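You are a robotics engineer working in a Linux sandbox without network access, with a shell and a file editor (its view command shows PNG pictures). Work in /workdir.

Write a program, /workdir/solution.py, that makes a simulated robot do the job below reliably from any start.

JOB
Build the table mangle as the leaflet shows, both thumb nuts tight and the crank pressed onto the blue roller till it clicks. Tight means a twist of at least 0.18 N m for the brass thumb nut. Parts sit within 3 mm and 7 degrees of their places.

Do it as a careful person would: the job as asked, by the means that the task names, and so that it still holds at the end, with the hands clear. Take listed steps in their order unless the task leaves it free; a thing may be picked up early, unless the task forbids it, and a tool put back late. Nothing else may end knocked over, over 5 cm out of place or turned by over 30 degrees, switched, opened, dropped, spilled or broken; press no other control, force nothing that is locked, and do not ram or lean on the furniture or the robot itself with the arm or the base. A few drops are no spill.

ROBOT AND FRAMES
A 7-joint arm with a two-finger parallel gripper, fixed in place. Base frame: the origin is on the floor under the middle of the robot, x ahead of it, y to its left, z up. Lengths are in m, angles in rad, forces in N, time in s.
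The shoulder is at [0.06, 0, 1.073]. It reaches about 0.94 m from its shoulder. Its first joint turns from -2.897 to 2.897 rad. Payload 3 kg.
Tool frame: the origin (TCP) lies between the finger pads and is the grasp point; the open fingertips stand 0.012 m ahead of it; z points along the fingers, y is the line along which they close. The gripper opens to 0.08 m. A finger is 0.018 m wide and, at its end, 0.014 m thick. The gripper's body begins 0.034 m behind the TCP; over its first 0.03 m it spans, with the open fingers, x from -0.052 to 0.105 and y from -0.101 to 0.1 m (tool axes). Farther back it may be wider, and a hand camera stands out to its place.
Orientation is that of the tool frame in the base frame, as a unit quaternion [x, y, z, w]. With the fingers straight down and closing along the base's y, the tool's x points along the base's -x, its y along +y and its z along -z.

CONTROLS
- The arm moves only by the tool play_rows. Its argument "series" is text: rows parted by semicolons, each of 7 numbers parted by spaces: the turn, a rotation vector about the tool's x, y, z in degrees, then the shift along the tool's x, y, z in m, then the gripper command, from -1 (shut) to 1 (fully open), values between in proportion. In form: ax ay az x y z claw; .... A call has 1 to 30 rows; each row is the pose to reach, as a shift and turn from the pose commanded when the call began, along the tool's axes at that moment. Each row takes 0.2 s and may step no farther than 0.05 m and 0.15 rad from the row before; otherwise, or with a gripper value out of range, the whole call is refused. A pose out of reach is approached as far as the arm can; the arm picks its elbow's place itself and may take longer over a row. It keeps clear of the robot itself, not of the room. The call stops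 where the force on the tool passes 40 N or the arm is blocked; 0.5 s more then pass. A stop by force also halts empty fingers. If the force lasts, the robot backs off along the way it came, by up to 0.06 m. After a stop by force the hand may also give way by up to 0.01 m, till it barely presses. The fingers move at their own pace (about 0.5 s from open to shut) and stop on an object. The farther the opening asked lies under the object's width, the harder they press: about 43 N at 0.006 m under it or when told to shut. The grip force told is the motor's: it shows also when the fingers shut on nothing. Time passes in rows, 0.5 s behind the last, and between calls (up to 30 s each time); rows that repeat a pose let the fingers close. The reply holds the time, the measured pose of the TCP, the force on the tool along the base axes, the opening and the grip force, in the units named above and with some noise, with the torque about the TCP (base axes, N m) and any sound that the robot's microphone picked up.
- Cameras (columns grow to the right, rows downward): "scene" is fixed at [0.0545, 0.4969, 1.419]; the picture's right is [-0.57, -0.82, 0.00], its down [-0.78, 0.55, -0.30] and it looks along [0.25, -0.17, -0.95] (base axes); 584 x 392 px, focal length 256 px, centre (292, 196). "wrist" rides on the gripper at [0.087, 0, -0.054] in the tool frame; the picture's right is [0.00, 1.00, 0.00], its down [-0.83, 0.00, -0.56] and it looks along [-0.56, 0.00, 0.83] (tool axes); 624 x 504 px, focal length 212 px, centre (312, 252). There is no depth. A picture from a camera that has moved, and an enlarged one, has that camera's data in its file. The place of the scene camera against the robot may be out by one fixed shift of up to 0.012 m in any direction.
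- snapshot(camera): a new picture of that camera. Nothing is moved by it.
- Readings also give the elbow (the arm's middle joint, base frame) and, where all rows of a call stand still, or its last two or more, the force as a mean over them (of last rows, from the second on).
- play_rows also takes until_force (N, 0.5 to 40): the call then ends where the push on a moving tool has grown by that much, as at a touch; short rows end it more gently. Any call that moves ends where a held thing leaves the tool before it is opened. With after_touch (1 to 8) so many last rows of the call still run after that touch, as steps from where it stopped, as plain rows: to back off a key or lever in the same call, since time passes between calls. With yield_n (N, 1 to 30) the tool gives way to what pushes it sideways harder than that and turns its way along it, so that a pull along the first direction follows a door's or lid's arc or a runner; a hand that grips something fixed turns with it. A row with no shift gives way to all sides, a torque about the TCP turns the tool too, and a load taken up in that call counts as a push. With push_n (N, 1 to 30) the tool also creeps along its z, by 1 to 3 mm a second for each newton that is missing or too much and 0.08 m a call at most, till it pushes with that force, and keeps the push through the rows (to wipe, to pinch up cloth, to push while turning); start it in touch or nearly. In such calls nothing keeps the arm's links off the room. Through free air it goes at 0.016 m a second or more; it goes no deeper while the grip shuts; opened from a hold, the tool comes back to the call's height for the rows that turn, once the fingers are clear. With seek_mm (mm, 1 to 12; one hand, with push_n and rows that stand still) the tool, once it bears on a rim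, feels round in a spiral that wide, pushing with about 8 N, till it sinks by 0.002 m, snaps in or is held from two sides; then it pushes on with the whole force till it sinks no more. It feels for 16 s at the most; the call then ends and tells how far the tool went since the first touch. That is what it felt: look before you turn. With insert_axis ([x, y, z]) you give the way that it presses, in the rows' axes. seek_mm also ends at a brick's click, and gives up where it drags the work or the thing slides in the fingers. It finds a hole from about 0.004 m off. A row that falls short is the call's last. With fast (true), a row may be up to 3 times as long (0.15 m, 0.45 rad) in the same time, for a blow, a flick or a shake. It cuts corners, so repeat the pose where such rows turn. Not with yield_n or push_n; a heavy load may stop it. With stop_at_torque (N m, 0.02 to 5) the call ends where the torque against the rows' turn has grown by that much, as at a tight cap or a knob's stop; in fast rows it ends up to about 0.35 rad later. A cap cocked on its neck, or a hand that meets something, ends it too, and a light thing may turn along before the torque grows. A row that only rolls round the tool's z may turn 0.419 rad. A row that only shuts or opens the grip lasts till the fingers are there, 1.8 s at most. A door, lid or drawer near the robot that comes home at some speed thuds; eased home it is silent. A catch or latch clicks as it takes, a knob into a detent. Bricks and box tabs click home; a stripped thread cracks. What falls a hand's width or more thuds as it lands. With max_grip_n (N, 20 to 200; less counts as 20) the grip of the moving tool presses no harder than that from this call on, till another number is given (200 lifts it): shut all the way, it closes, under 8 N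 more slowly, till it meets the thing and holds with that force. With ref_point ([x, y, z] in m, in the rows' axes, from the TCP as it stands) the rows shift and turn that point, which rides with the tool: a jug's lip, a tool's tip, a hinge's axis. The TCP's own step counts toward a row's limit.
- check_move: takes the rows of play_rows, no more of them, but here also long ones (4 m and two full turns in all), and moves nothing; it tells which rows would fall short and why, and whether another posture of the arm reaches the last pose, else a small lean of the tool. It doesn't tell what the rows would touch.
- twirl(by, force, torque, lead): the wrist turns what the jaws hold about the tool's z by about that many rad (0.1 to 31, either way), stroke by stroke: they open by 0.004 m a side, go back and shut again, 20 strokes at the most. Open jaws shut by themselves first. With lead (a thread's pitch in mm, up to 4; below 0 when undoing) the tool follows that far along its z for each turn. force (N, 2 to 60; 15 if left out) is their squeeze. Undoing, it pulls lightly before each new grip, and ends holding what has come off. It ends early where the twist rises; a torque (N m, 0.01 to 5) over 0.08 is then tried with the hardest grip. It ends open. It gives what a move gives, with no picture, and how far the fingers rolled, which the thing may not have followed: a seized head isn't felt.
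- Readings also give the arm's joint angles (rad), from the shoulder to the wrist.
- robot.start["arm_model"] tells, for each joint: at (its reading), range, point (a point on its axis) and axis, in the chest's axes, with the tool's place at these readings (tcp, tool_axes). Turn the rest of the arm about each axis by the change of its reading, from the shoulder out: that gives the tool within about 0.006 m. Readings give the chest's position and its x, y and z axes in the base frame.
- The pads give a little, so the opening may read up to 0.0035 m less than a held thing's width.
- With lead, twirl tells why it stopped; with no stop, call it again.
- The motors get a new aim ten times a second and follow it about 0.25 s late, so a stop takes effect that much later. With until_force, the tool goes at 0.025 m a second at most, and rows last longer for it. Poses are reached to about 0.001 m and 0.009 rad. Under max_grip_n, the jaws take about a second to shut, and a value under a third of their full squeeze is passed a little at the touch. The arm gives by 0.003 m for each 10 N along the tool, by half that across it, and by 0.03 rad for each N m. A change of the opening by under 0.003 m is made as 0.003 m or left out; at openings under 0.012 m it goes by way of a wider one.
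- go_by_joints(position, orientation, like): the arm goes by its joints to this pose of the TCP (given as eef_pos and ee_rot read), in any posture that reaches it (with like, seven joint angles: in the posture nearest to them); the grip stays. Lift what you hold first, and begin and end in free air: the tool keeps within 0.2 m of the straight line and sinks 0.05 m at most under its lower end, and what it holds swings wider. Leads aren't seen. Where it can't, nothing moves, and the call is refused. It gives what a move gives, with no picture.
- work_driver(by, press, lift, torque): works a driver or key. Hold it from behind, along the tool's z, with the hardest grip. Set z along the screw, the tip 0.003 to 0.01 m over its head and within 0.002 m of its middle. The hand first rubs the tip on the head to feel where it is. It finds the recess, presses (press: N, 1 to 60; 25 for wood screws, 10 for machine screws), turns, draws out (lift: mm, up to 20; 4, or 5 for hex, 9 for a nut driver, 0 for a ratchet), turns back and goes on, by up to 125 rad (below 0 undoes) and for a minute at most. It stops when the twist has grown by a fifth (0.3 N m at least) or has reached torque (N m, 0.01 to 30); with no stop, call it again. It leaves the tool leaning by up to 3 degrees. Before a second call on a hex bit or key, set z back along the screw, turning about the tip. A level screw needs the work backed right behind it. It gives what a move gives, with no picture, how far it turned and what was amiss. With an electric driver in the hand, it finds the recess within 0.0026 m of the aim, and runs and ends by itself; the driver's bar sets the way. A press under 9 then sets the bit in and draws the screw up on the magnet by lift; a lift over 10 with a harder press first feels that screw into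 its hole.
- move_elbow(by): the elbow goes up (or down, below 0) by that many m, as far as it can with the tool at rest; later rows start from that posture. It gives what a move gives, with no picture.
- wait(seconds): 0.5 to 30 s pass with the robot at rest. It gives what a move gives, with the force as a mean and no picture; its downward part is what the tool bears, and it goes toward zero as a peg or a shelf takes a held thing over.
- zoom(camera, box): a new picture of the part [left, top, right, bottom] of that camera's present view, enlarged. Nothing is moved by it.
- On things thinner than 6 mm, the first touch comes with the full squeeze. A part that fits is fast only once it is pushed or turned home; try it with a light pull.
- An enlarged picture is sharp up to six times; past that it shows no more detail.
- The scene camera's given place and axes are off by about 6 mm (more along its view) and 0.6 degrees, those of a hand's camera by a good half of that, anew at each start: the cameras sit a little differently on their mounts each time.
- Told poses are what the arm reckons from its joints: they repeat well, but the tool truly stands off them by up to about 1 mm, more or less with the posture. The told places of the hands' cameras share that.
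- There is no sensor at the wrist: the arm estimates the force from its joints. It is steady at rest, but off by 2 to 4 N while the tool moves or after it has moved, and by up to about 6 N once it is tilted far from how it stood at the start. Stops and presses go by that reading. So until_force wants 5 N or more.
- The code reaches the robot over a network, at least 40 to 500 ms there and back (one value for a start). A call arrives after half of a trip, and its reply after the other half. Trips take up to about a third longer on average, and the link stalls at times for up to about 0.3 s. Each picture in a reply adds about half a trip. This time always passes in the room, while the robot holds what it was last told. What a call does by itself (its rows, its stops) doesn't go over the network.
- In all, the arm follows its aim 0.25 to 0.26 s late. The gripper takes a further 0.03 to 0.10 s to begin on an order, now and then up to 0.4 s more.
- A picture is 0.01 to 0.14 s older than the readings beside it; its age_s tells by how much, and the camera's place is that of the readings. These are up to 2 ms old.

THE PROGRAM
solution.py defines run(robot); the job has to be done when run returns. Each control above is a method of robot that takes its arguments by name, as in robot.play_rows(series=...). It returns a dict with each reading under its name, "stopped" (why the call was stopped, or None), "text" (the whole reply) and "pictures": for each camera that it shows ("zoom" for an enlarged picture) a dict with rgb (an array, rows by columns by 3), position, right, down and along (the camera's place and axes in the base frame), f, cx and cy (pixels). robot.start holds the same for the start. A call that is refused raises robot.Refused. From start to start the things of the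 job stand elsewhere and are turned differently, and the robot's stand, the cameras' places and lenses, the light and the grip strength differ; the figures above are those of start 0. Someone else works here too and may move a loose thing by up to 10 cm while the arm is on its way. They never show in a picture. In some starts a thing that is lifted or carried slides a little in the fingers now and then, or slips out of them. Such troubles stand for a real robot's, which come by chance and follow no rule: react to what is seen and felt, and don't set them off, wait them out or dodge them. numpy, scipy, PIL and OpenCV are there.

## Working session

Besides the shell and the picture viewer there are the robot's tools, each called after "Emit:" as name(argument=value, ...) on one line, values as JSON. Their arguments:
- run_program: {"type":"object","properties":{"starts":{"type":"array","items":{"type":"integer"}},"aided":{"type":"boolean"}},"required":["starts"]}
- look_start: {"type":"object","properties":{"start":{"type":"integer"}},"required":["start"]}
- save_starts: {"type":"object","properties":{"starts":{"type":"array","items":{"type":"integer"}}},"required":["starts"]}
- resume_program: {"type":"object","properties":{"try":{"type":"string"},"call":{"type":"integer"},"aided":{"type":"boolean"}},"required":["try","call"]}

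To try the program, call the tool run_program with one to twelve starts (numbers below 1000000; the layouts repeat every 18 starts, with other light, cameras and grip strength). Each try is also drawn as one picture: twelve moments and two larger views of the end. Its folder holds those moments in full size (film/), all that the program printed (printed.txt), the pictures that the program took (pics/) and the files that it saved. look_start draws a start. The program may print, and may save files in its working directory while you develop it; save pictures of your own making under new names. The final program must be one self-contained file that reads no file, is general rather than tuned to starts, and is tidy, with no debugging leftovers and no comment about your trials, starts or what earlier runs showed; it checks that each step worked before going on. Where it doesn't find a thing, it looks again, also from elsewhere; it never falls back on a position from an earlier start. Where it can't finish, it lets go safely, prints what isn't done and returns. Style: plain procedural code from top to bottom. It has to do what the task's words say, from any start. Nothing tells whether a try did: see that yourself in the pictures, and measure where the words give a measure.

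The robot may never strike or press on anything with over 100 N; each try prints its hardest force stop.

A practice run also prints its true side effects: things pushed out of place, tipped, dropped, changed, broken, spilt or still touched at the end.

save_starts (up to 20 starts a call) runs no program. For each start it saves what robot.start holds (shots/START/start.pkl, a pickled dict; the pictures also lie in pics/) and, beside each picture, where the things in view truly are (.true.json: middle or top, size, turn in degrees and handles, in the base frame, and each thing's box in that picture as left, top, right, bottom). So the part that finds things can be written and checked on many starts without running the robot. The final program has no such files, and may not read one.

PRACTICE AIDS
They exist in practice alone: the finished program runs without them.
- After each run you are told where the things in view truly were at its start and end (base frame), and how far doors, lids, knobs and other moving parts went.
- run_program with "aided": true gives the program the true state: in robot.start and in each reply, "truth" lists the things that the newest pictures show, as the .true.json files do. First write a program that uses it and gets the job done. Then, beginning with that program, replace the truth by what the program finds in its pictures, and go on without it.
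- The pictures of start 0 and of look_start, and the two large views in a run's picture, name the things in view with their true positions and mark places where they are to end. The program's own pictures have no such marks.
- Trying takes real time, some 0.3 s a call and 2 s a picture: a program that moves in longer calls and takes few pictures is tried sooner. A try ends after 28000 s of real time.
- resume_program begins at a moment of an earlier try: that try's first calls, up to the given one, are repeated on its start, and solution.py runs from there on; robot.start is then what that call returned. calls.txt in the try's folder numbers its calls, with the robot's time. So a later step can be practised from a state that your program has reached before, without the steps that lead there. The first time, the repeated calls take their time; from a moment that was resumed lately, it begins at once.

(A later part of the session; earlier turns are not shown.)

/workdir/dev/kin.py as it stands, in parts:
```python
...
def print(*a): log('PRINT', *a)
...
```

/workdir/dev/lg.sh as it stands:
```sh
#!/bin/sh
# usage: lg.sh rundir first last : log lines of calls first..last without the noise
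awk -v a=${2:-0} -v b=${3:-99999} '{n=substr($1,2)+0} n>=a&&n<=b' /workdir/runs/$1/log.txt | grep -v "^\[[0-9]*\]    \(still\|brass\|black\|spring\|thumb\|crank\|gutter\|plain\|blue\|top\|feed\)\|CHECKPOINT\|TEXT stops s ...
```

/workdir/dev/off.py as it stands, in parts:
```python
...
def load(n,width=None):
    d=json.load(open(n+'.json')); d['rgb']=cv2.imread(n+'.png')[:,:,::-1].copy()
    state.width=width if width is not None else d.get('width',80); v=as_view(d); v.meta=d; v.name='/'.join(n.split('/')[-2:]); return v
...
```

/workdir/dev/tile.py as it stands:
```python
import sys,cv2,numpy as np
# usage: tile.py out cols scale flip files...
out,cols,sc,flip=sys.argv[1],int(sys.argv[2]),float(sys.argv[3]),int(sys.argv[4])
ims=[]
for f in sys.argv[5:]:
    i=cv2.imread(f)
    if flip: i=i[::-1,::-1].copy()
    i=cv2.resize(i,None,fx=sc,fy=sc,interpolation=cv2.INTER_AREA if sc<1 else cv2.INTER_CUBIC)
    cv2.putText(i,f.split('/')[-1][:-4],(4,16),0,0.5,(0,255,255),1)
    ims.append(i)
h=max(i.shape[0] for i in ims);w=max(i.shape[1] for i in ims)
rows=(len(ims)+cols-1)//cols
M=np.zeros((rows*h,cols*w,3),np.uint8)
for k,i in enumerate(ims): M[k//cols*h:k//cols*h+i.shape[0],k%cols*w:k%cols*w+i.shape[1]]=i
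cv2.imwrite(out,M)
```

Emit:
run_program(starts=[92,98,102,107,105,96], aided=true)

```text
start 92: the program ran to its end; ended at 1674 s after 668 calls; force stops 0; side effects: none; picture: runs/037_start92/film.png
truly, at the start (base frame, m): table mangle frame middle [0.613, 0.03, 0.808], turned -90.0 degrees; mangle gutter middle [0.453, 0.087, 0.737], turned 82.0 degrees; plain roller middle [0.635, -0.285, 0.748], turned -178.0 degrees; drive roller middle [0.56, -0.296, 0.748], turned 178.0 degrees; brass bearing middle [0.363, 0.004, 0.736], turned 67.0 degrees; black bearing middle [0.325, 0.349, 0.736], turned 176.0 degrees; coil spring middle [0.56, 0.2, 0.741], turned -90.0 degrees; brass bearing middle [0.466, 0.297, 0.736], turned 45.0 degrees; black bearing middle [0.462, 0.423, 0.741], turned 167.0 degrees; coil spring middle [0.468, 0.242, 0.741], turned 78.0 degrees; mangle top bar middle [0.635, 0.295, 0.742], turned -90.0 degrees; feed shelf middle [0.4, 0.29, 0.757], turned -90.0 degrees; brass thumb nut middle [0.327, 0.304, 0.73], turned 99.0 degrees; brass thumb nut middle [0.545, 0.427, 0.737], turned -25.0 degrees; black roller crank middle [0.49, -0.094, 0.739], turned 7.0 degrees; grey work board middle [0.51, 0.0, 0.732], turned -90.0 degrees
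truly, at the end (base frame, m): table mangle frame middle [0.613, 0.03, 0.808], turned -90.0 degrees; mangle gutter middle [0.621, 0.031, 0.749], turned 90.0 degrees; plain roller middle [0.621, 0.03, 0.78], turned 0.0 degrees; drive roller middle [0.622, 0.019, 0.818], turned 180.0 degrees; black bearing middle [0.622, -0.069, 0.837], turned 90.0 degrees; black bearing middle [0.621, 0.129, 0.837], turned 90.0 degrees; mangle top bar middle [0.622, 0.03, 0.876], turned 90.0 degrees; feed shelf middle [0.57, 0.03, 0.769], turned 90.0 degrees; brass thumb nut middle [0.602, -0.07, 0.879], turned 42.0 degrees; brass thumb nut middle [0.642, 0.13, 0.879], turned -79.0 degrees; black roller crank middle [0.623, -0.126, 0.79], turned 0.0 degrees; grey work board middle [0.51, 0.0, 0.732], turned -90.0 degrees
Trying again: the jaws did not close on the part as they should.
Trying again: the hand has no room to put the thumb nut in as it holds it.
Trying again: the hand has no room to put the thumb nut in as it holds it.
The mangle is built.

start 98: the program ran to its end; ended at 2004 s after 739 calls; force stops 0; side effects: none; picture: runs/037_start98/film.png
truly, at the start (base frame, m): table mangle frame middle [0.483, 0.455, 0.808], turned -45.0 degrees; mangle gutter middle [0.406, 0.206, 0.737], turned -55.0 degrees; plain roller middle [0.721, 0.247, 0.748], turned -133.0 degrees; drive roller middle [0.676, 0.186, 0.748], turned -136.0 degrees; brass bearing middle [0.07, 0.486, 0.736], turned 142.0 degrees; black bearing middle [0.319, 0.306, 0.741], turned -63.0 degrees; coil spring middle [0.325, 0.537, 0.741], turned -45.0 degrees; brass bearing middle [0.243, 0.421, 0.736], turned 52.0 degrees; black bearing middle [0.119, 0.414, 0.736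], turned 74.0 degrees; coil spring middle [0.341, 0.426, 0.741], turned 114.0 degrees; mangle top bar middle [0.319, 0.726, 0.741], turned 105.0 degrees; feed shelf middle [0.148, 0.488, 0.757], turned -45.0 degrees; brass thumb nut middle [0.059, 0.571, 0.737], turned -128.0 degrees; brass thumb nut middle [0.221, 0.648, 0.737], turned 66.0 degrees; black roller crank middle [0.496, 0.059, 0.735], turned 146.0 degrees; grey work board middle [0.431, 0.361, 0.732], turned -45.0 degrees
truly, at the end (base frame, m): table mangle frame middle [0.483, 0.454, 0.808], turned -45.0 degrees; mangle gutter middle [0.491, 0.461, 0.749], turned 135.0 degrees; plain roller middle [0.489, 0.461, 0.78], turned 45.0 degrees; drive roller middle [0.499, 0.451, 0.818], turned -135.0 degrees; brass bearing middle [0.561, 0.39, 0.766], turned -45.0 degrees; black bearing middle [0.419, 0.531, 0.837], turned -45.0 degrees; brass bearing middle [0.419, 0.532, 0.766], turned -44.0 degrees; black bearing middle [0.559, 0.39, 0.837], turned -45.0 degrees; mangle top bar middle [0.489, 0.461, 0.876], turned -45.0 degrees; feed shelf middle [0.45, 0.405, 0.751], turned -45.0 degrees; brass thumb nut middle [0.546, 0.376, 0.879], turned -150.0 degrees; brass thumb nut middle [0.433, 0.546, 0.879], turned 44.0 degrees; black roller crank middle [0.603, 0.351, 0.79], turned 45.0 degrees; grey work board middle [0.431, 0.361, 0.732], turned -45.0 degrees; mangle leaflet middle [0.684, 0.552, 0.853], turned -52.0 degrees
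Trying again: the hand has no room to put the plain roller in as it holds it.
Trying again: the hand has no room to put the plain roller in as it holds it.
Trying again: the feed shelf has slipped out of the fingers.
Trying again: the feed shelf does not sit as it should.
Trying again: no feed shelf was found.
Trying again: the hand cannot get at the feed shelf.
Trying again: the hand cannot get at the feed shelf.
Trying again: the hand cannot get at the feed shelf.
Trying again: the hand cannot get at the feed shelf.
Trying again: the hand cannot get at the feed shelf.
Not done: the feed shelf could not be fitted; still to be fitted: feed shelf.

start 102: the program ran to its end; ended at 2045 s after 732 calls; force stops 0; side effects: none; picture: runs/037_start102/film.png
truly, at the start (base frame, m): table mangle frame middle [0.518, 0.49, 0.808], turned -45.0 degrees; mangle gutter middle [0.481, 0.233, 0.737], turned -164.0 degrees; plain roller middle [0.757, 0.283, 0.748], turned -134.0 degrees; drive roller middle [0.712, 0.222, 0.748], turned -137.0 degrees; brass bearing middle [0.371, 0.298, 0.736], turned -141.0 degrees; black bearing middle [0.343, 0.397, 0.741], turned -7.0 degrees; coil spring middle [0.361, 0.573, 0.741], turned -45.0 degrees; brass bearing middle [0.171, 0.61, 0.736], turned 12.0 degrees; black bearing middle [0.213, 0.388, 0.737], turned 146.0 degrees; coil spring middle [0.23, 0.696, 0.741], turned 116.0 degrees; mangle top bar middle [0.346, 0.693, 0.742], turned -45.0 degrees; feed shelf middle [0.145, 0.5, 0.757], turned -45.0 degrees; brass thumb nut middle [0.278, 0.366, 0.737], turned -159.0 degrees; brass thumb nut middle [0.102, 0.673, 0.732], turned 50.0 degrees; black roller crank middle [0.639, 0.119, 0.739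], turned -146.0 degrees; grey work board middle [0.467, 0.396, 0.732], turned -45.0 degrees
truly, at the end (base frame, m): table mangle frame middle [0.518, 0.49, 0.808], turned -45.0 degrees; mangle gutter middle [0.524, 0.497, 0.749], turned 135.0 degrees; plain roller middle [0.524, 0.496, 0.78], turned 45.0 degrees; drive roller middle [0.533, 0.488, 0.818], turned -135.0 degrees; brass bearing middle [0.453, 0.567, 0.766], turned 135.0 degrees; black bearing middle [0.454, 0.566, 0.837], turned -45.0 degrees; brass bearing middle [0.595, 0.425, 0.766], turned -45.0 degrees; black bearing middle [0.594, 0.425, 0.837], turned 135.0 degrees; mangle top bar middle [0.524, 0.497, 0.876], turned 135.0 degrees; feed shelf middle [0.289, 0.428, 0.757], turned 120.0 degrees; brass thumb nut middle [0.468, 0.581, 0.879], turned -169.0 degrees; brass thumb nut middle [0.581, 0.411, 0.879], turned -93.0 degrees; black roller crank middle [0.638, 0.388, 0.79], turned 45.0 degrees; grey work board middle [0.467, 0.396, 0.732], turned -45.0 degrees; mangle leaflet middle [0.642, 0.678, 0.853], turned -34.0 degrees
Trying again: no feed shelf was found.
Trying again: no feed shelf was found.
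Trying again: no feed shelf was found.
Trying again: there is no clear view of a part.
Trying again: there is no clear view of a part.
Trying again: there is no clear view of a part.
Trying again: there is no clear view of a part.
Trying again: there is no clear view of a part.
Not done: the feed shelf could not be fitted; still to be fitted: feed shelf.

start 107: the program ran to its end; ended at 1445 s after 571 calls; force stops 0; side effects: none; picture: runs/037_start107/film.png
truly, at the start (base frame, m): table mangle frame middle [0.472, -0.456, 0.808], turned -135.0 degrees; mangle gutter middle [0.208, -0.436, 0.737], turned 131.0 degrees; plain roller middle [0.263, -0.693, 0.748], turned 137.0 degrees; drive roller middle [0.202, -0.648, 0.748], turned 133.0 degrees; brass bearing middle [0.422, -0.273, 0.736], turned 19.0 degrees; black bearing middle [0.354, -0.287, 0.741], turned 54.0 degrees; coil spring middle [0.555, -0.299, 0.741], turned -135.0 degrees; brass bearing middle [0.598, -0.204, 0.736], turned -7.0 degrees; black bearing middle [0.384, -0.194, 0.741], turned -146.0 degrees; coil spring middle [0.673, -0.095, 0.741], turned 148.0 degrees; mangle top bar middle [0.675, -0.285, 0.742], turned -135.0 degrees; feed shelf middle [0.557, -0.104, 0.757], turned 47.0 degrees; brass thumb nut middle [0.668, -0.198, 0.737], turned -23.0 degrees; brass thumb nut middle [0.728, -0.139, 0.737], turned 37.0 degrees; black roller crank middle [0.329, -0.401, 0.739], turned -72.0 degrees
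truly, at the end (base frame, m): table mangle frame middle [0.471, -0.456, 0.808], turned -135.0 degrees; mangle gutter middle [0.478, -0.462, 0.749], turned 45.0 degrees; plain roller middle [0.477, -0.462, 0.78], turned -45.0 degrees; drive roller middle [0.469, -0.471, 0.818], turned 135.0 degrees; brass bearing middle [0.549, -0.392, 0.766], turned 45.0 degrees; black bearing middle [0.548, -0.392, 0.837], turned -135.0 degrees; brass bearing middle [0.406, -0.533, 0.766], turned 44.0 degrees; black bearing middle [0.406, -0.531, 0.837], turned -135.0 degrees; mangle top bar middle [0.477, -0.462, 0.876], turned 45.0 degrees; feed shelf middle [0.441, -0.425, 0.769], turned 44.0 degrees; brass thumb nut middle [0.563, -0.406, 0.879], turned -68.0 degrees; brass thumb nut middle [0.392, -0.518, 0.879], turned -46.0 degrees; black roller crank middle [0.367, -0.573, 0.789], turned -45.0 degrees; grey work board middle [0.378, -0.404, 0.732], turned -135.0 degrees
The mangle is built.

start 105: the program ran to its end; ended at 1563 s after 614 calls; force stops 0; side effects: none; picture: runs/037_start105/film.png
truly, at the start (base frame, m): table mangle frame middle [0.483, 0.525, 0.808], turned -45.0 degrees; mangle gutter middle [0.361, 0.403, 0.737], turned -45.0 degrees; plain roller middle [0.721, 0.318, 0.748], turned -134.0 degrees; drive roller middle [0.676, 0.257, 0.748], turned -137.0 degrees; brass bearing middle [0.215, 0.395, 0.733], turned -23.0 degrees; black bearing middle [0.204, 0.469, 0.741], turned 73.0 degrees; coil spring middle [0.325, 0.608, 0.741], turned -45.0 degrees; brass bearing middle [0.32, 0.351, 0.736], turned 155.0 degrees; black bearing middle [0.11, 0.712, 0.741], turned -68.0 degrees; coil spring middle [0.262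, 0.362, 0.741], turned -13.0 degrees; mangle top bar middle [0.311, 0.728, 0.742], turned -45.0 degrees; feed shelf middle [0.08, 0.667, 0.753], turned 136.0 degrees; brass thumb nut middle [0.211, 0.588, 0.737], turned 31.0 degrees; brass thumb nut middle [0.151, 0.547, 0.737], turned -13.0 degrees; black roller crank middle [0.578, 0.243, 0.739], turned 131.0 degrees; grey work board middle [0.431, 0.431, 0.732], turned -45.0 degrees
truly, at the end (base frame, m): table mangle frame middle [0.482, 0.525, 0.808], turned -45.0 degrees; mangle gutter middle [0.488, 0.531, 0.749], turned -45.0 degrees; plain roller middle [0.489, 0.531, 0.78], turned 45.0 degrees; drive roller middle [0.498, 0.523, 0.818], turned -135.0 degrees; brass bearing middle [0.56, 0.461, 0.766], turned -45.0 degrees; black bearing middle [0.418, 0.601, 0.837], turned -45.0 degrees; brass bearing middle [0.418, 0.603, 0.766], turned 135.0 degrees; black bearing middle [0.559, 0.461, 0.837], turned -45.0 degrees; mangle top bar middle [0.489, 0.53, 0.876], turned 135.0 degrees; feed shelf middle [0.452, 0.495, 0.769], turned 135.0 degrees; brass thumb nut middle [0.432, 0.616, 0.879], turned 13.0 degrees; brass thumb nut middle [0.545, 0.447, 0.879], turned -95.0 degrees; black roller crank middle [0.601, 0.422, 0.79], turned 45.0 degrees; grey work board middle [0.431, 0.431, 0.732], turned -45.0 degrees; mangle leaflet middle [0.632, 0.721, 0.853], turned -27.0 degrees
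Trying again: the brass bearing has slipped out of the fingers.
The mangle is built.

start 96: the program ran to its end; ended at 1364 s after 658 calls; force stops 0; side effects: none; picture: runs/037_start96/film.png
truly, at the start (base frame, m): table mangle frame middle [0.412, 0.596, 0.808], turned -45.0 degrees; mangle gutter middle [0.257, 0.457, 0.737], turned 38.0 degrees; plain roller middle [0.651, 0.389, 0.748], turned -133.0 degrees; drive roller middle [0.606, 0.328, 0.748], turned -136.0 degrees; brass bearing middle [0.274, 0.605, 0.736], turned 61.0 degrees; black bearing middle [0.146, 0.522, 0.741], turned -64.0 degrees; coil spring middle [0.238, 0.687, 0.741], turned -147.0 degrees; brass bearing middle [0.127, 0.779, 0.736], turned -117.0 degrees; black bearing middle [0.226, 0.557, 0.741], turned 176.0 degrees; coil spring middle [0.124, 0.558, 0.741], turned 122.0 degrees; mangle top bar middle [0.24, 0.799, 0.742], turned -45.0 degrees; feed shelf middle [0.025, 0.699, 0.757], turned 143.0 degrees; brass thumb nut middle [0.04, 0.564, 0.73], turned -69.0 degrees; brass thumb nut middle [-0.016, 0.65, 0.737], turned -161.0 degrees; black roller crank middle [0.446, 0.327, 0.739], turned -70.0 degrees; grey work board middle [0.361, 0.502, 0.732], turned -45.0 degrees
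truly, at the end (base frame, m): table mangle frame middle [0.412, 0.596, 0.808], turned -45.0 degrees; mangle gutter middle [0.418, 0.603, 0.749], turned -45.0 degrees; plain roller middle [0.418, 0.602, 0.78], turned 45.0 degrees; drive roller middle [0.428, 0.594, 0.818], turned -135.0 degrees; black bearing middle [0.488, 0.532, 0.837], turned -45.0 degrees; coil spring middle [0.486, 0.531, 0.851], turned -123.0 degrees; black bearing middle [0.348, 0.672, 0.837], turned 135.0 degrees; mangle top bar middle [0.419, 0.602, 0.876], turned -45.0 degrees; feed shelf middle [0.382, 0.565, 0.769], turned -45.0 degrees; brass thumb nut middle [0.475, 0.518, 0.879], turned 135.0 degrees; brass thumb nut middle [0.362, 0.687, 0.879], turned 124.0 degrees; black roller crank middle [0.531, 0.492, 0.789], turned 45.0 degrees; grey work board middle [0.361, 0.502, 0.732], turned -45.0 degrees
Trying again: the crank has slipped out of the fingers.
Trying again: the crank has slipped out of the fingers.
The mangle is built.
```

```bash
cd /workdir; sh dev/lg.sh 037_start98 590 760 200 | grep -v "spot \|^\[[0-9]*\]    large"
```

```text
[590] feel 45.0 left -0.3 F [ 0.4 -2.1 -1.4] None [-0.3  0.  -0.4  0.  -0.  -0.3]
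[591] frame here 0.00 [-0.2  0.2  0.7  0.   0.1  0. ]
[595] feel 29.5 left 0.3 F [-1.  -1.7 -1.9] None [ 0.3  0.3 -0.2 -0.1  0.1  0.1]
[596] press [123.19  -0.05  94.14] [ 1.98 -1.69 -3.4 ] 
[597]    TEXT heard: snap
[597] press [121.49   0.37  93.64] [ 2.05 -0.49 -1.1 ]  snap
[605] SITS crank 0.52 [ 1.9 -0.5 -1.2] 1.1 truth [  1.2 -25.  -28. ] T90 frame [-0.1  0.6  0.2]
[605] ===== 13 feed shelf
[609] match feed shelf 0.81 [-260. -222.   27.] lean 0 truth feed shelf T0 [ 0.8 -0.5 -1. ]
[609] grip feed shelf [65. -0. 29.] [-0.91  0.42  0.  ] tilt 62 30
[612] hover fit 0.96 [ 0.4 -0.   0.5 -0.2  0.   0. ]
[614] feel 30.0 left -0.1 F [-2.1 -0.9 -0.6] None [-0.4  0.6  0.4  0.3  0.1 -0.2]
[615] gripped w 14.3 of 16.0 F [-2.9 -0.6 -0.8] [ 0.1  0.7  0.4  0.2 -0.1 -0.2]
[616] swung 0.97/0.94 [ 0.1 -0.2  0.4  0.   1.2  0.3]
[616] in hand 0.97/0.97 w 14.3 [-0.5  0.3 -0.5 -0.2  0.  -0.1] [-0.5  0.1 -0.1 -0.1  0.5 -0. ]
[617] seat room 11.9
[619] swung 0.97/0.62 [ 1.1  0.   0.3 -0.2  1.3  0.1]
[619] in hand 0.97/0.97 w 14.3 [-0.   0.   0.  -0.1  0.   0. ] [ 0.1 -0.2  0.7  0.   0.8  0.2]
[620] frame here 0.86 [ 0.4  0.5  0.8  0.   0.  -0. ]
[626]    TEXT stopped in row 1: the held thing left the tool; the commanded pose is now the measured one
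[626] TROUBLE the feed shelf has slipped out of the fingers
[632] SITS feed shelf 0.33 [ 0.1  1.  -2.1] 1.5 truth [ 11.4 -15.  -17.9] T58 frame [ 0.3 -0.3 -0.2]
[636] SITS feed shelf 0.44 [0.4 0.9 0.1] 0.6 truth [ 11.4 -15.  -17.9] T58 frame [ 0.6  0.  -0. ]
[642] frame in survey 0.69 [ 0.3 -0.5  0.5 -0.   0.   0. ]
[646] match None 0.50 [  7. -37.  40.] None truth feed shelf T58 [18.7 24.1 17.5]
[650] match None 0.50 [  7. -37.  40.] None truth feed shelf T58 [18.7 24.1 17.5]
[650] survey, large done; missing ['feed shelf']
[654] match feed shelf 0.66 [ -7. -27.  49.] lean 26 truth plain roller T90 [-23.2 -14.7  -2.6]
[658] match feed shelf 0.56 [ -2. -27.  49.] lean 26 truth plain roller T90 [-19.8 -18.7  -2.6]
[662] match feed shelf 0.55 [ 18. -68.  31.] lean 60 truth feed shelf T58 [ 4.6 -5.2  9. ]
[666] match None 0.50 [155.  -6.   8.] None truth crank T90 [ -8.1  -4.5 -53.3]
[666] survey done; missing []
[666] TROUBLE the feed shelf does not sit as it should
[670] match None 0.50 [ -7. -27.  49.] None truth plain roller T90 [-23.2 -14.7  -2.6]
[674] match None 0.50 [ -7. -27.  49.] None truth plain roller T90 [-23.2 -14.7  -2.6]
[680] frame in survey 0.65 [ 0.4 -0.1 -0.   0.  -0.  -0.2]
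[684] match None 0.50 [193.  39.  40.] None truth crank T90 [ 50.4  -0.3 -21.5]
[688] match None 0.50 [193.  39.  40.] None truth crank T90 [ 50.4  -0.3 -21.5]
[688] survey, large done; missing ['feed shelf']
[692] match None 0.50 [ 10. -46.  20.] None truth feed shelf T58 [13.8 16.  -2.3]
[696] match None 0.50 [-27. -50.  20.] None truth feed shelf T58 [-14.6  39.6  -2.3]
[700] match None 0.50 [ 63. -47.  20.] None truth feed shelf T58 [ 50.5 -22.2  -2.3]
[704] match None 0.50 [159.   1.   8.] None truth crank T90 [ -1.   -2.5 -53.3]
[704] survey done; missing ['feed shelf']
[704] TROUBLE no feed shelf was found
[710] frame in survey 0.67 [ 0.1 -0.2  0.1  0.1 -0.  -0. ]
[710] survey, large done; missing ['feed shelf']
[714] match feed shelf 0.65 [ -6. -25.  46.] lean 26 truth plain roller T90 [-21.4 -14.4  -5.5]
[718] match None 0.50 [-21. -50.  20.] None truth feed shelf T58 [-11.1  34.8  -2.3]
[718] survey done; missing []
[722] match feed shelf 0.73 [  2. -24.  46.] lean 27 truth plain roller T90 [-15.7 -19.   -5.1]
[722] TROUBLE the hand cannot get at the feed shelf
[726] match feed shelf 0.59 [  1. -24.  46.] lean 27 truth plain roller T90 [-16.  -18.2  -5.2]
[726] TROUBLE the hand cannot get at the feed shelf
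[730] match feed shelf 0.61 [  1. -24.  45.] lean 26 truth plain roller T90 [-16.  -18.4  -6.6]
[730] TROUBLE the hand cannot get at the feed shelf
[734] match feed shelf 0.67 [  1. -24.  45.] lean 26 truth plain roller T90 [-16.2 -18.3  -6.5]
[734] TROUBLE the hand cannot get at the feed shelf
[738] match feed shelf 0.75 [  0. -24.  45.] lean 26 truth plain roller T90 [-16.5 -18.1  -6.3]
[738] TROUBLE the hand cannot get at the feed shelf
[739] END ['the feed shelf could not be fitted', 'still to be fitted: feed shelf'] cpu 799 t 2003.2
```

```bash
cd /workdir; sh dev/lg.sh 037_start102 540 760 200 | grep -v "^\[[0-9]*\]    large" | head -150
```

```text
[547] TWIST idle -0.03 [-0.03 -0.02 -0.19  0.09  0.34  0.41  0.26] w 23.9 
[553] SITS thumb nut 0.96 [0.  0.  0.1] 0.2 truth [ 0.4 -0.4 -0. ] T0 frame [ 0.  -0.8 -0. ]
[553] ===== 12 crank
[557] match crank 0.89 [ 348. -187.   10.] lean 3 truth crank T89 [-0.1 -0.7  0.6]
[557] grip crank [1 0 0] [0. 1. 0.] tilt 22 36
[559] hover fit 0.84 [ 0.2 -0.  -0.2  0.5  0.  -0. ]
[561] feel 30.0 left 0.4 F [2.7 1.4 0.9] None [ 0.3 -0.3  0.4 -0.1  0.1 -0.1]
[562] gripped w 20.9 of 22.0 F [2.6 1.3 0.9] [-0.2 -0.4  0.1  0.1  0.1 -0. ]
[563] swung 0.78/0.75 [-0.4 -0.2  0.2  0.4  1.5  0.4]
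[563] in hand 0.78/0.80 w 20.9 [-0.5 -0.2  0.3  0.7  0.3  0.5] [-1.3 -0.   0.8  1.1 -0.3  0.6]
[564] seat room 7.0
[567] swung 0.81/0.78 [ 0.1  0.  -0.1 -0.   1.4  0. ]
[567] in hand 0.81/0.83 w 20.9 [-0.   0.   0.   0.1  0.1  0.1] [-0.1  0.1 -0.1  0.4  0.4  0.4]
[568] frame here 0.84 [-0.4 -0.7  0.5  0.1  0.  -0. ]
[574] feel 45.0 left 0.0 F [ 3.2 -1.1  0. ] None [ 0.  -0.6 -0.4 -0.2 -0.1  0.2]
[575] frame here 0.00 [-0.4 -0.7  0.5  0.1  0.  -0. ]
[579] feel 29.5 left 0.1 F [ 1.8 -1.9 -2.6] None [ 0.1 -0.2 -0.4 -0.2 -0.1  0.2]
[580] press [122.48  -1.11  94.1 ] [ 4.38  0.14 -2.5 ] 
[581]    TEXT heard: snap
[581] press [121.42  -0.33  93.9 ] [ 4.67 -0.    0.2 ]  snap
[589] SITS crank 0.80 [ 0.2 -0.  -0.7] 0.8 truth [  0.5 -24.6 -28. ] T90 frame [ 0.1 -0.5  0.1]
[589] ===== 13 feed shelf
[593] match None 0.50 [-271. -266.   25.] None truth feed shelf T179 [-130.4  -36.8   -4.5]
[597] match None 0.50 [-271. -266.   25.] None truth feed shelf T179 [-130.4  -36.8   -4.5]
[603] frame in survey 0.76 [-0.2 -0.2 -1.   0.   0.   0. ]
[607] match feed shelf 0.59 [-204. -149.   31.] lean 176 truth feed shelf T179 [-0.4 -1.5  1.1]
[607] survey, large done; missing []
[607] survey done; missing []
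[611] match feed shelf 0.88 [-205. -148.   31.] lean 178 truth feed shelf T179 [ 0.2 -0.1  0.9]
[611] grip feed shelf [ 0  0 53] [0. 1. 0.] tilt -16 57.8
[613] hover fit 0.86 [-0.  -0.4  0.   0.1  0.2 -0. ]
[615] feel 30.0 left -0.6 F [ 1.3 -0.3  1.6] None [-0.5  0.1 -0.6 -0.1  0.1  0.1]
[616] gripped w 43.1 of 43.8 F [ 0.8 -0.5  2.9] [-0.3  0.4 -0.5 -0.   0.1  0.1]
[617] swung 0.92/0.91 [-0.7  0.   0.4  0.2  0.9  0.2]
[617] in hand 0.92/0.92 w 43.1 [-0.4  0.1 -0.2  0.2  0.1  0.1] [-0.4  0.1 -0.2  0.3  0.2  0.1]
[618] put down feed shelf [ -35.25 -235.92   85.16] tilt 64 lean 101
[621] feel 20.0 left 0.2 F [ 1.9 -2.1 -0.1] None [-0.6  0.   0.2 -0.  -0.1 -0.1]
[627] match None 0.50 [ -21. -240.   89.] None truth feed shelf T180 [ 51.5 -87.2  61.1]
[631] match None 0.50 [ -21. -240.   89.] None truth feed shelf T180 [ 51.5 -87.2  61.1]
[637] frame in survey 0.80 [-0.5 -0.1 -0.2 -0.  -0.  -0. ]
[641] match None 0.50 [-128. -284.   29.] None truth feed shelf T180 [-55.8 -41.9   1.8]
[645] match None 0.50 [-128. -284.   29.] None truth feed shelf T180 [-55.8 -41.9   1.8]
[645] survey, large done; missing ['feed shelf']
[645] spot [-130. -213.    8.] len 211 area 6066 ['feed shelf'] []
[649] match None 0.50 [-130. -213.    8.] None truth feed shelf T180 [ -6.8   9.6 -19.7]
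[649] spot [-113. -215.    8.] len 189 area 4905 ['feed shelf'] []
[653] match None 0.50 [-113. -215.    8.] None truth feed shelf T180 [  3.2  -4.3 -19.7]
[653] spot [ -55. -231.    8.] len 55 area 1177 [] []
[653] spot [-186. -198.    8.] len 54 area 820 [] []
[653] spot [-209. -199.    8.] len 52 area 750 [] []
[653] spot [-162. -203.    8.] len 62 area 704 ['feed shelf'] []
[657] match None 0.50 [-162. -203.    8.] None truth feed shelf T180 [-22.3  38.5 -19.7]
[657] spot [ -93. -220.    8.] len 53 area 360 [] []
[657] spot [177.   2.   8.] len 42 area 114 [] []
[657] spot [133.  -3.   8.] len 22 area 72 [] []
[657] survey done; missing ['feed shelf']
[657] TROUBLE no feed shelf was found
[663] frame in survey 0.73 [-0.5 -0.2 -1.  -0.   0.  -0.3]
[667] match None 0.50 [ -58. -288.   24.] None truth feed shelf T180 [ -8.7 -95.   -3.7]
[671] match None 0.50 [ -58. -288.   24.] None truth feed shelf T180 [ -8.7 -95.   -3.7]
[671] survey, large done; missing ['feed shelf']
[671] spot [-125. -212.    8.] len 199 area 5867 ['feed shelf'] []
[675] match None 0.50 [-125. -212.    8.] None truth feed shelf T180 [ -2.5   6.  -19.7]
[675] spot [ -53. -231.    8.] len 55 area 1035 [] []
[675] spot [-196. -196.    8.] len 54 area 902 [] []
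[675] spot [-149. -206.    8.] len 52 area 531 [] []
[675] spot [-104. -218.    8.] len 56 area 500 [] []
[675] spot [173.   2.   8.] len 41 area 84 [] []
[675] survey done; missing ['feed shelf']
[675] TROUBLE no feed shelf was found
[681] frame in survey 0.80 [-0.5 -0.3 -1.  -0.   0.  -0. ]
[685] match None 0.50 [ -35. -284.   28.] None truth feed shelf T180 [  10.  -108.1    0.2]
[689] match None 0.50 [ -35. -284.   28.] None truth feed shelf T180 [  10.  -108.1    0.2]
[689] survey, large done; missing ['feed shelf']
[689] spot [-112. -216.    8.] len 199 area 5755 ['feed shelf'] []
[693] match None 0.50 [-112. -216.    8.] None truth feed shelf T180 [  3.8  -5.9 -19.7]
[693] spot [ -46. -234.    8.] len 62 area 943 ['feed shelf'] []
[697] match None 0.50 [ -46. -234.    8.] None truth feed shelf T180 [ 38.  -64.9 -19.7]
[697] spot [-192. -195.    8.] len 49 area 769 [] []
[697] spot [-153. -206.    8.] len 51 area 726 [] []
[697] spot [-182. -212.    8.] len 67 area 646 ['feed shelf'] []
[701] match None 0.50 [-182. -212.    8.] None truth feed shelf T180 [-43.6  46.6 -19.7]
[701] spot [-170. -187.    8.] len 59 area 508 [] []
[701] spot [-177.   56.    8.] len 18 area 197 [] []
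[701] survey done; missing ['feed shelf']
[701] TROUBLE no feed shelf was found
[707] frame in survey 0.79 [-0.3 -0.7 -0.5 -0.  -0.  -0.3]
[711] match None 0.50 [ 478. -116.   19.] None truth crank T90 [ 142.9 -311.8  -41.8]
[711] TROUBLE there is no clear view of a part
[717] frame in survey 0.78 [-0.3 -0.1 -1.1 -0.   0.  -0.2]
[717] survey, large done; missing []
[717] survey done; missing []
[722] match None 0.50 [ 478. -116.   19.] None truth crank T90 [ 142.9 -311.8  -41.8]
[722] TROUBLE there is no clear view of a part
[725] match None 0.50 [ 478. -116.   19.] None truth crank T90 [ 142.9 -311.8  -41.8]
[725] TROUBLE there is no clear view of a part
[728] match None 0.50 [ 478. -116.   19.] None truth crank T90 [ 142.9 -311.8  -41.8]
[728] TROUBLE there is no clear view of a part
[731] match None 0.50 [ 478. -116.   19.] None truth crank T90 [ 142.9 -311.8  -41.8]
[731] TROUBLE there is no clear view of a part
[732] END ['the feed shelf could not be fitted', 'still to be fitted: feed shelf'] cpu 674 t 2045.1
```

```bash
cd /workdir; grep -n "shelf" runs/037_start102/log.txt | head -20 | cut -c1-160; python - <<'EOF'
import pickle,glob
for f in sorted(glob.glob('/workdir/runs/037_start102/cp*.pkl')):
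    d=pickle.load(open(f,'rb'))
    print(f[-9:],[(t['centre'],t['tilt'],t['yaw'],t['call']) for t in d['truth'] if t['n']=='feed shelf'])
EOF
python dev/tile.py dev/t.png 3 0.8 0 runs/037_start102/s593.jpg runs/037_start102/s611.jpg runs/037_start102/s617.jpg runs/037_start102/s627.jpg runs/037_start102/s649.jpg runs/037_start102/s675.jpg
```

```text
10:[18]    large feed shelf 0.88 [-271. -266.   25.]
379:[589] ===== 13 feed shelf
380:[593]    feed shelf False e0.18 c0.19 lean 0 True
381:[593]    feed shelf True e0.31 c0.38 lean 104 True
382:[593] match None 0.50 [-271. -266.   25.] None truth feed shelf T179 [-130.4  -36.8   -4.5]
383:[597]    feed shelf False e0.50 c0.81 lean 5 True
384:[597]    feed shelf True e0.29 c1.00 lean 113 True
385:[597] match None 0.50 [-271. -266.   25.] None truth feed shelf T179 [-130.4  -36.8   -4.5]
387:[603]    large feed shelf 0.59 [-198. -148.   20.]
388:[607]    feed shelf False e0.20 c0.62 lean 2 False
389:[607]    feed shelf True e0.59 c1.00 lean 176 True
390:[607] match feed shelf 0.59 [-204. -149.   31.] lean 176 truth feed shelf T179 [-0.4 -1.5  1.1]
393:[611]    feed shelf False e0.88 c1.00 lean 178 True
394:[611]    feed shelf True e0.88 c1.00 lean 178 True
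395:[611] match feed shelf 0.88 [-205. -148.   31.] lean 178 truth feed shelf T179 [ 0.2 -0.1  0.9]
396:[611] grip feed shelf [ 0  0 53] [0. 1. 0.] tilt -16 57.8
402:[618] put down feed shelf [ -35.25 -235.92   85.16] tilt 64 lean 101
404:[627]    feed shelf False e0.24 c0.58 lean 0 True
405:[627]    feed shelf True e0.54 c0.76 lean 100 False
406:[627] match None 0.50 [ -21. -240.   89.] None truth feed shelf T180 [ 51.5 -87.2  61.1]
cp012.pkl [([0.145, 0.5, 0.757], 0, -45.0, 12)]
cp018.pkl [([0.145, 0.5, 0.757], 0, -45.0, 18)]
cp056.pkl [([0.216, 0.464, 0.757], 0, -44.0, 56)]
cp092.pkl [([0.216, 0.464, 0.757], 0, -44.0, 92)]
cp118.pkl [([0.216, 0.464, 0.757], 0, -44.0, 118)]
cp144.pkl [([0.216, 0.464, 0.757], 0, -44.0, 144)]
cp178.pkl [([0.216, 0.464, 0.757], 0, -44.0, 178)]
cp210.pkl [([0.216, 0.464, 0.757], 0, -44.0, 210)]
cp240.pkl [([0.216, 0.464, 0.757], 0, -44.0, 240)]
cp333.pkl [([0.275, 0.536, 0.759], 179, -43.0, 333)]
cp361.pkl [([0.275, 0.536, 0.759], 179, -43.0, 361)]
cp389.pkl [([0.275, 0.536, 0.759], 179, -43.0, 389)]
cp423.pkl [([0.275, 0.536, 0.759], 179, -43.0, 423)]
cp480.pkl [([0.275, 0.536, 0.759], 179, -43.0, 480)]
cp484.pkl [([0.275, 0.536, 0.759], 179, -43.0, 484)]
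cp553.pkl [([0.275, 0.536, 0.759], 179, -43.0, 553)]
cp589.pkl [([0.275, 0.536, 0.759], 179, -43.0, 589)]
cp593.pkl [([0.275, 0.536, 0.759], 179, -43.0, 593)]
cp597.pkl [([0.275, 0.536, 0.759], 179, -43.0, 597)]
cp603.pkl [([0.275, 0.536, 0.759], 179, -43.0, 603)]
cp607.pkl [([0.275, 0.536, 0.759], 179, -43.0, 607)]
cp627.pkl [([0.289, 0.428, 0.757], 180, 120.0, 627)]
cp631.pkl [([0.289, 0.428, 0.757], 180, 120.0, 631)]
cp637.pkl [([0.289, 0.428, 0.757], 180, 120.0, 637)]
cp641.pkl [([0.289, 0.428, 0.757], 180, 120.0, 641)]
cp645.pkl [([0.289, 0.428, 0.757], 180, 120.0, 645)]
cp649.pkl [([0.289, 0.428, 0.757], 180, 120.0, 649)]
cp653.pkl [([0.289, 0.428, 0.757], 180, 120.0, 653)]
cp657.pkl [([0.289, 0.428, 0.757], 180, 120.0, 657)]
cp663.pkl [([0.289, 0.428, 0.757], 180, 120.0, 663)]
cp667.pkl [([0.289, 0.428, 0.757], 180, 120.0, 667)]
cp671.pkl [([0.289, 0.428, 0.757], 180, 120.0, 671)]
cp675.pkl [([0.289, 0.428, 0.757], 180, 120.0, 675)]
cp681.pkl [([0.289, 0.428, 0.757], 180, 120.0, 681)]
cp685.pkl [([0.289, 0.428, 0.757], 180, 120.0, 685)]
cp689.pkl [([0.289, 0.428, 0.757], 180, 120.0, 689)]
cp693.pkl [([0.289, 0.428, 0.757], 180, 120.0, 693)]
cp697.pkl [([0.289, 0.428, 0.757], 180, 120.0, 697)]
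cp701.pkl [([0.289, 0.428, 0.757], 180, 120.0, 701)]
cp707.pkl [([0.289, 0.428, 0.757], 180, 120.0, 707)]
cp711.pkl [([0.289, 0.428, 0.757], 180, 120.0, 711)]
cp717.pkl [([0.289, 0.428, 0.757], 180, 120.0, 717)]
cp722.pkl [([0.289, 0.428, 0.757], 180, 120.0, 722)]
cp725.pkl [([0.289, 0.428, 0.757], 180, 120.0, 725)]
cp728.pkl [([0.289, 0.428, 0.757], 180, 120.0, 728)]
cp731.pkl [([0.289, 0.428, 0.757], 180, 120.0, 731)]
```

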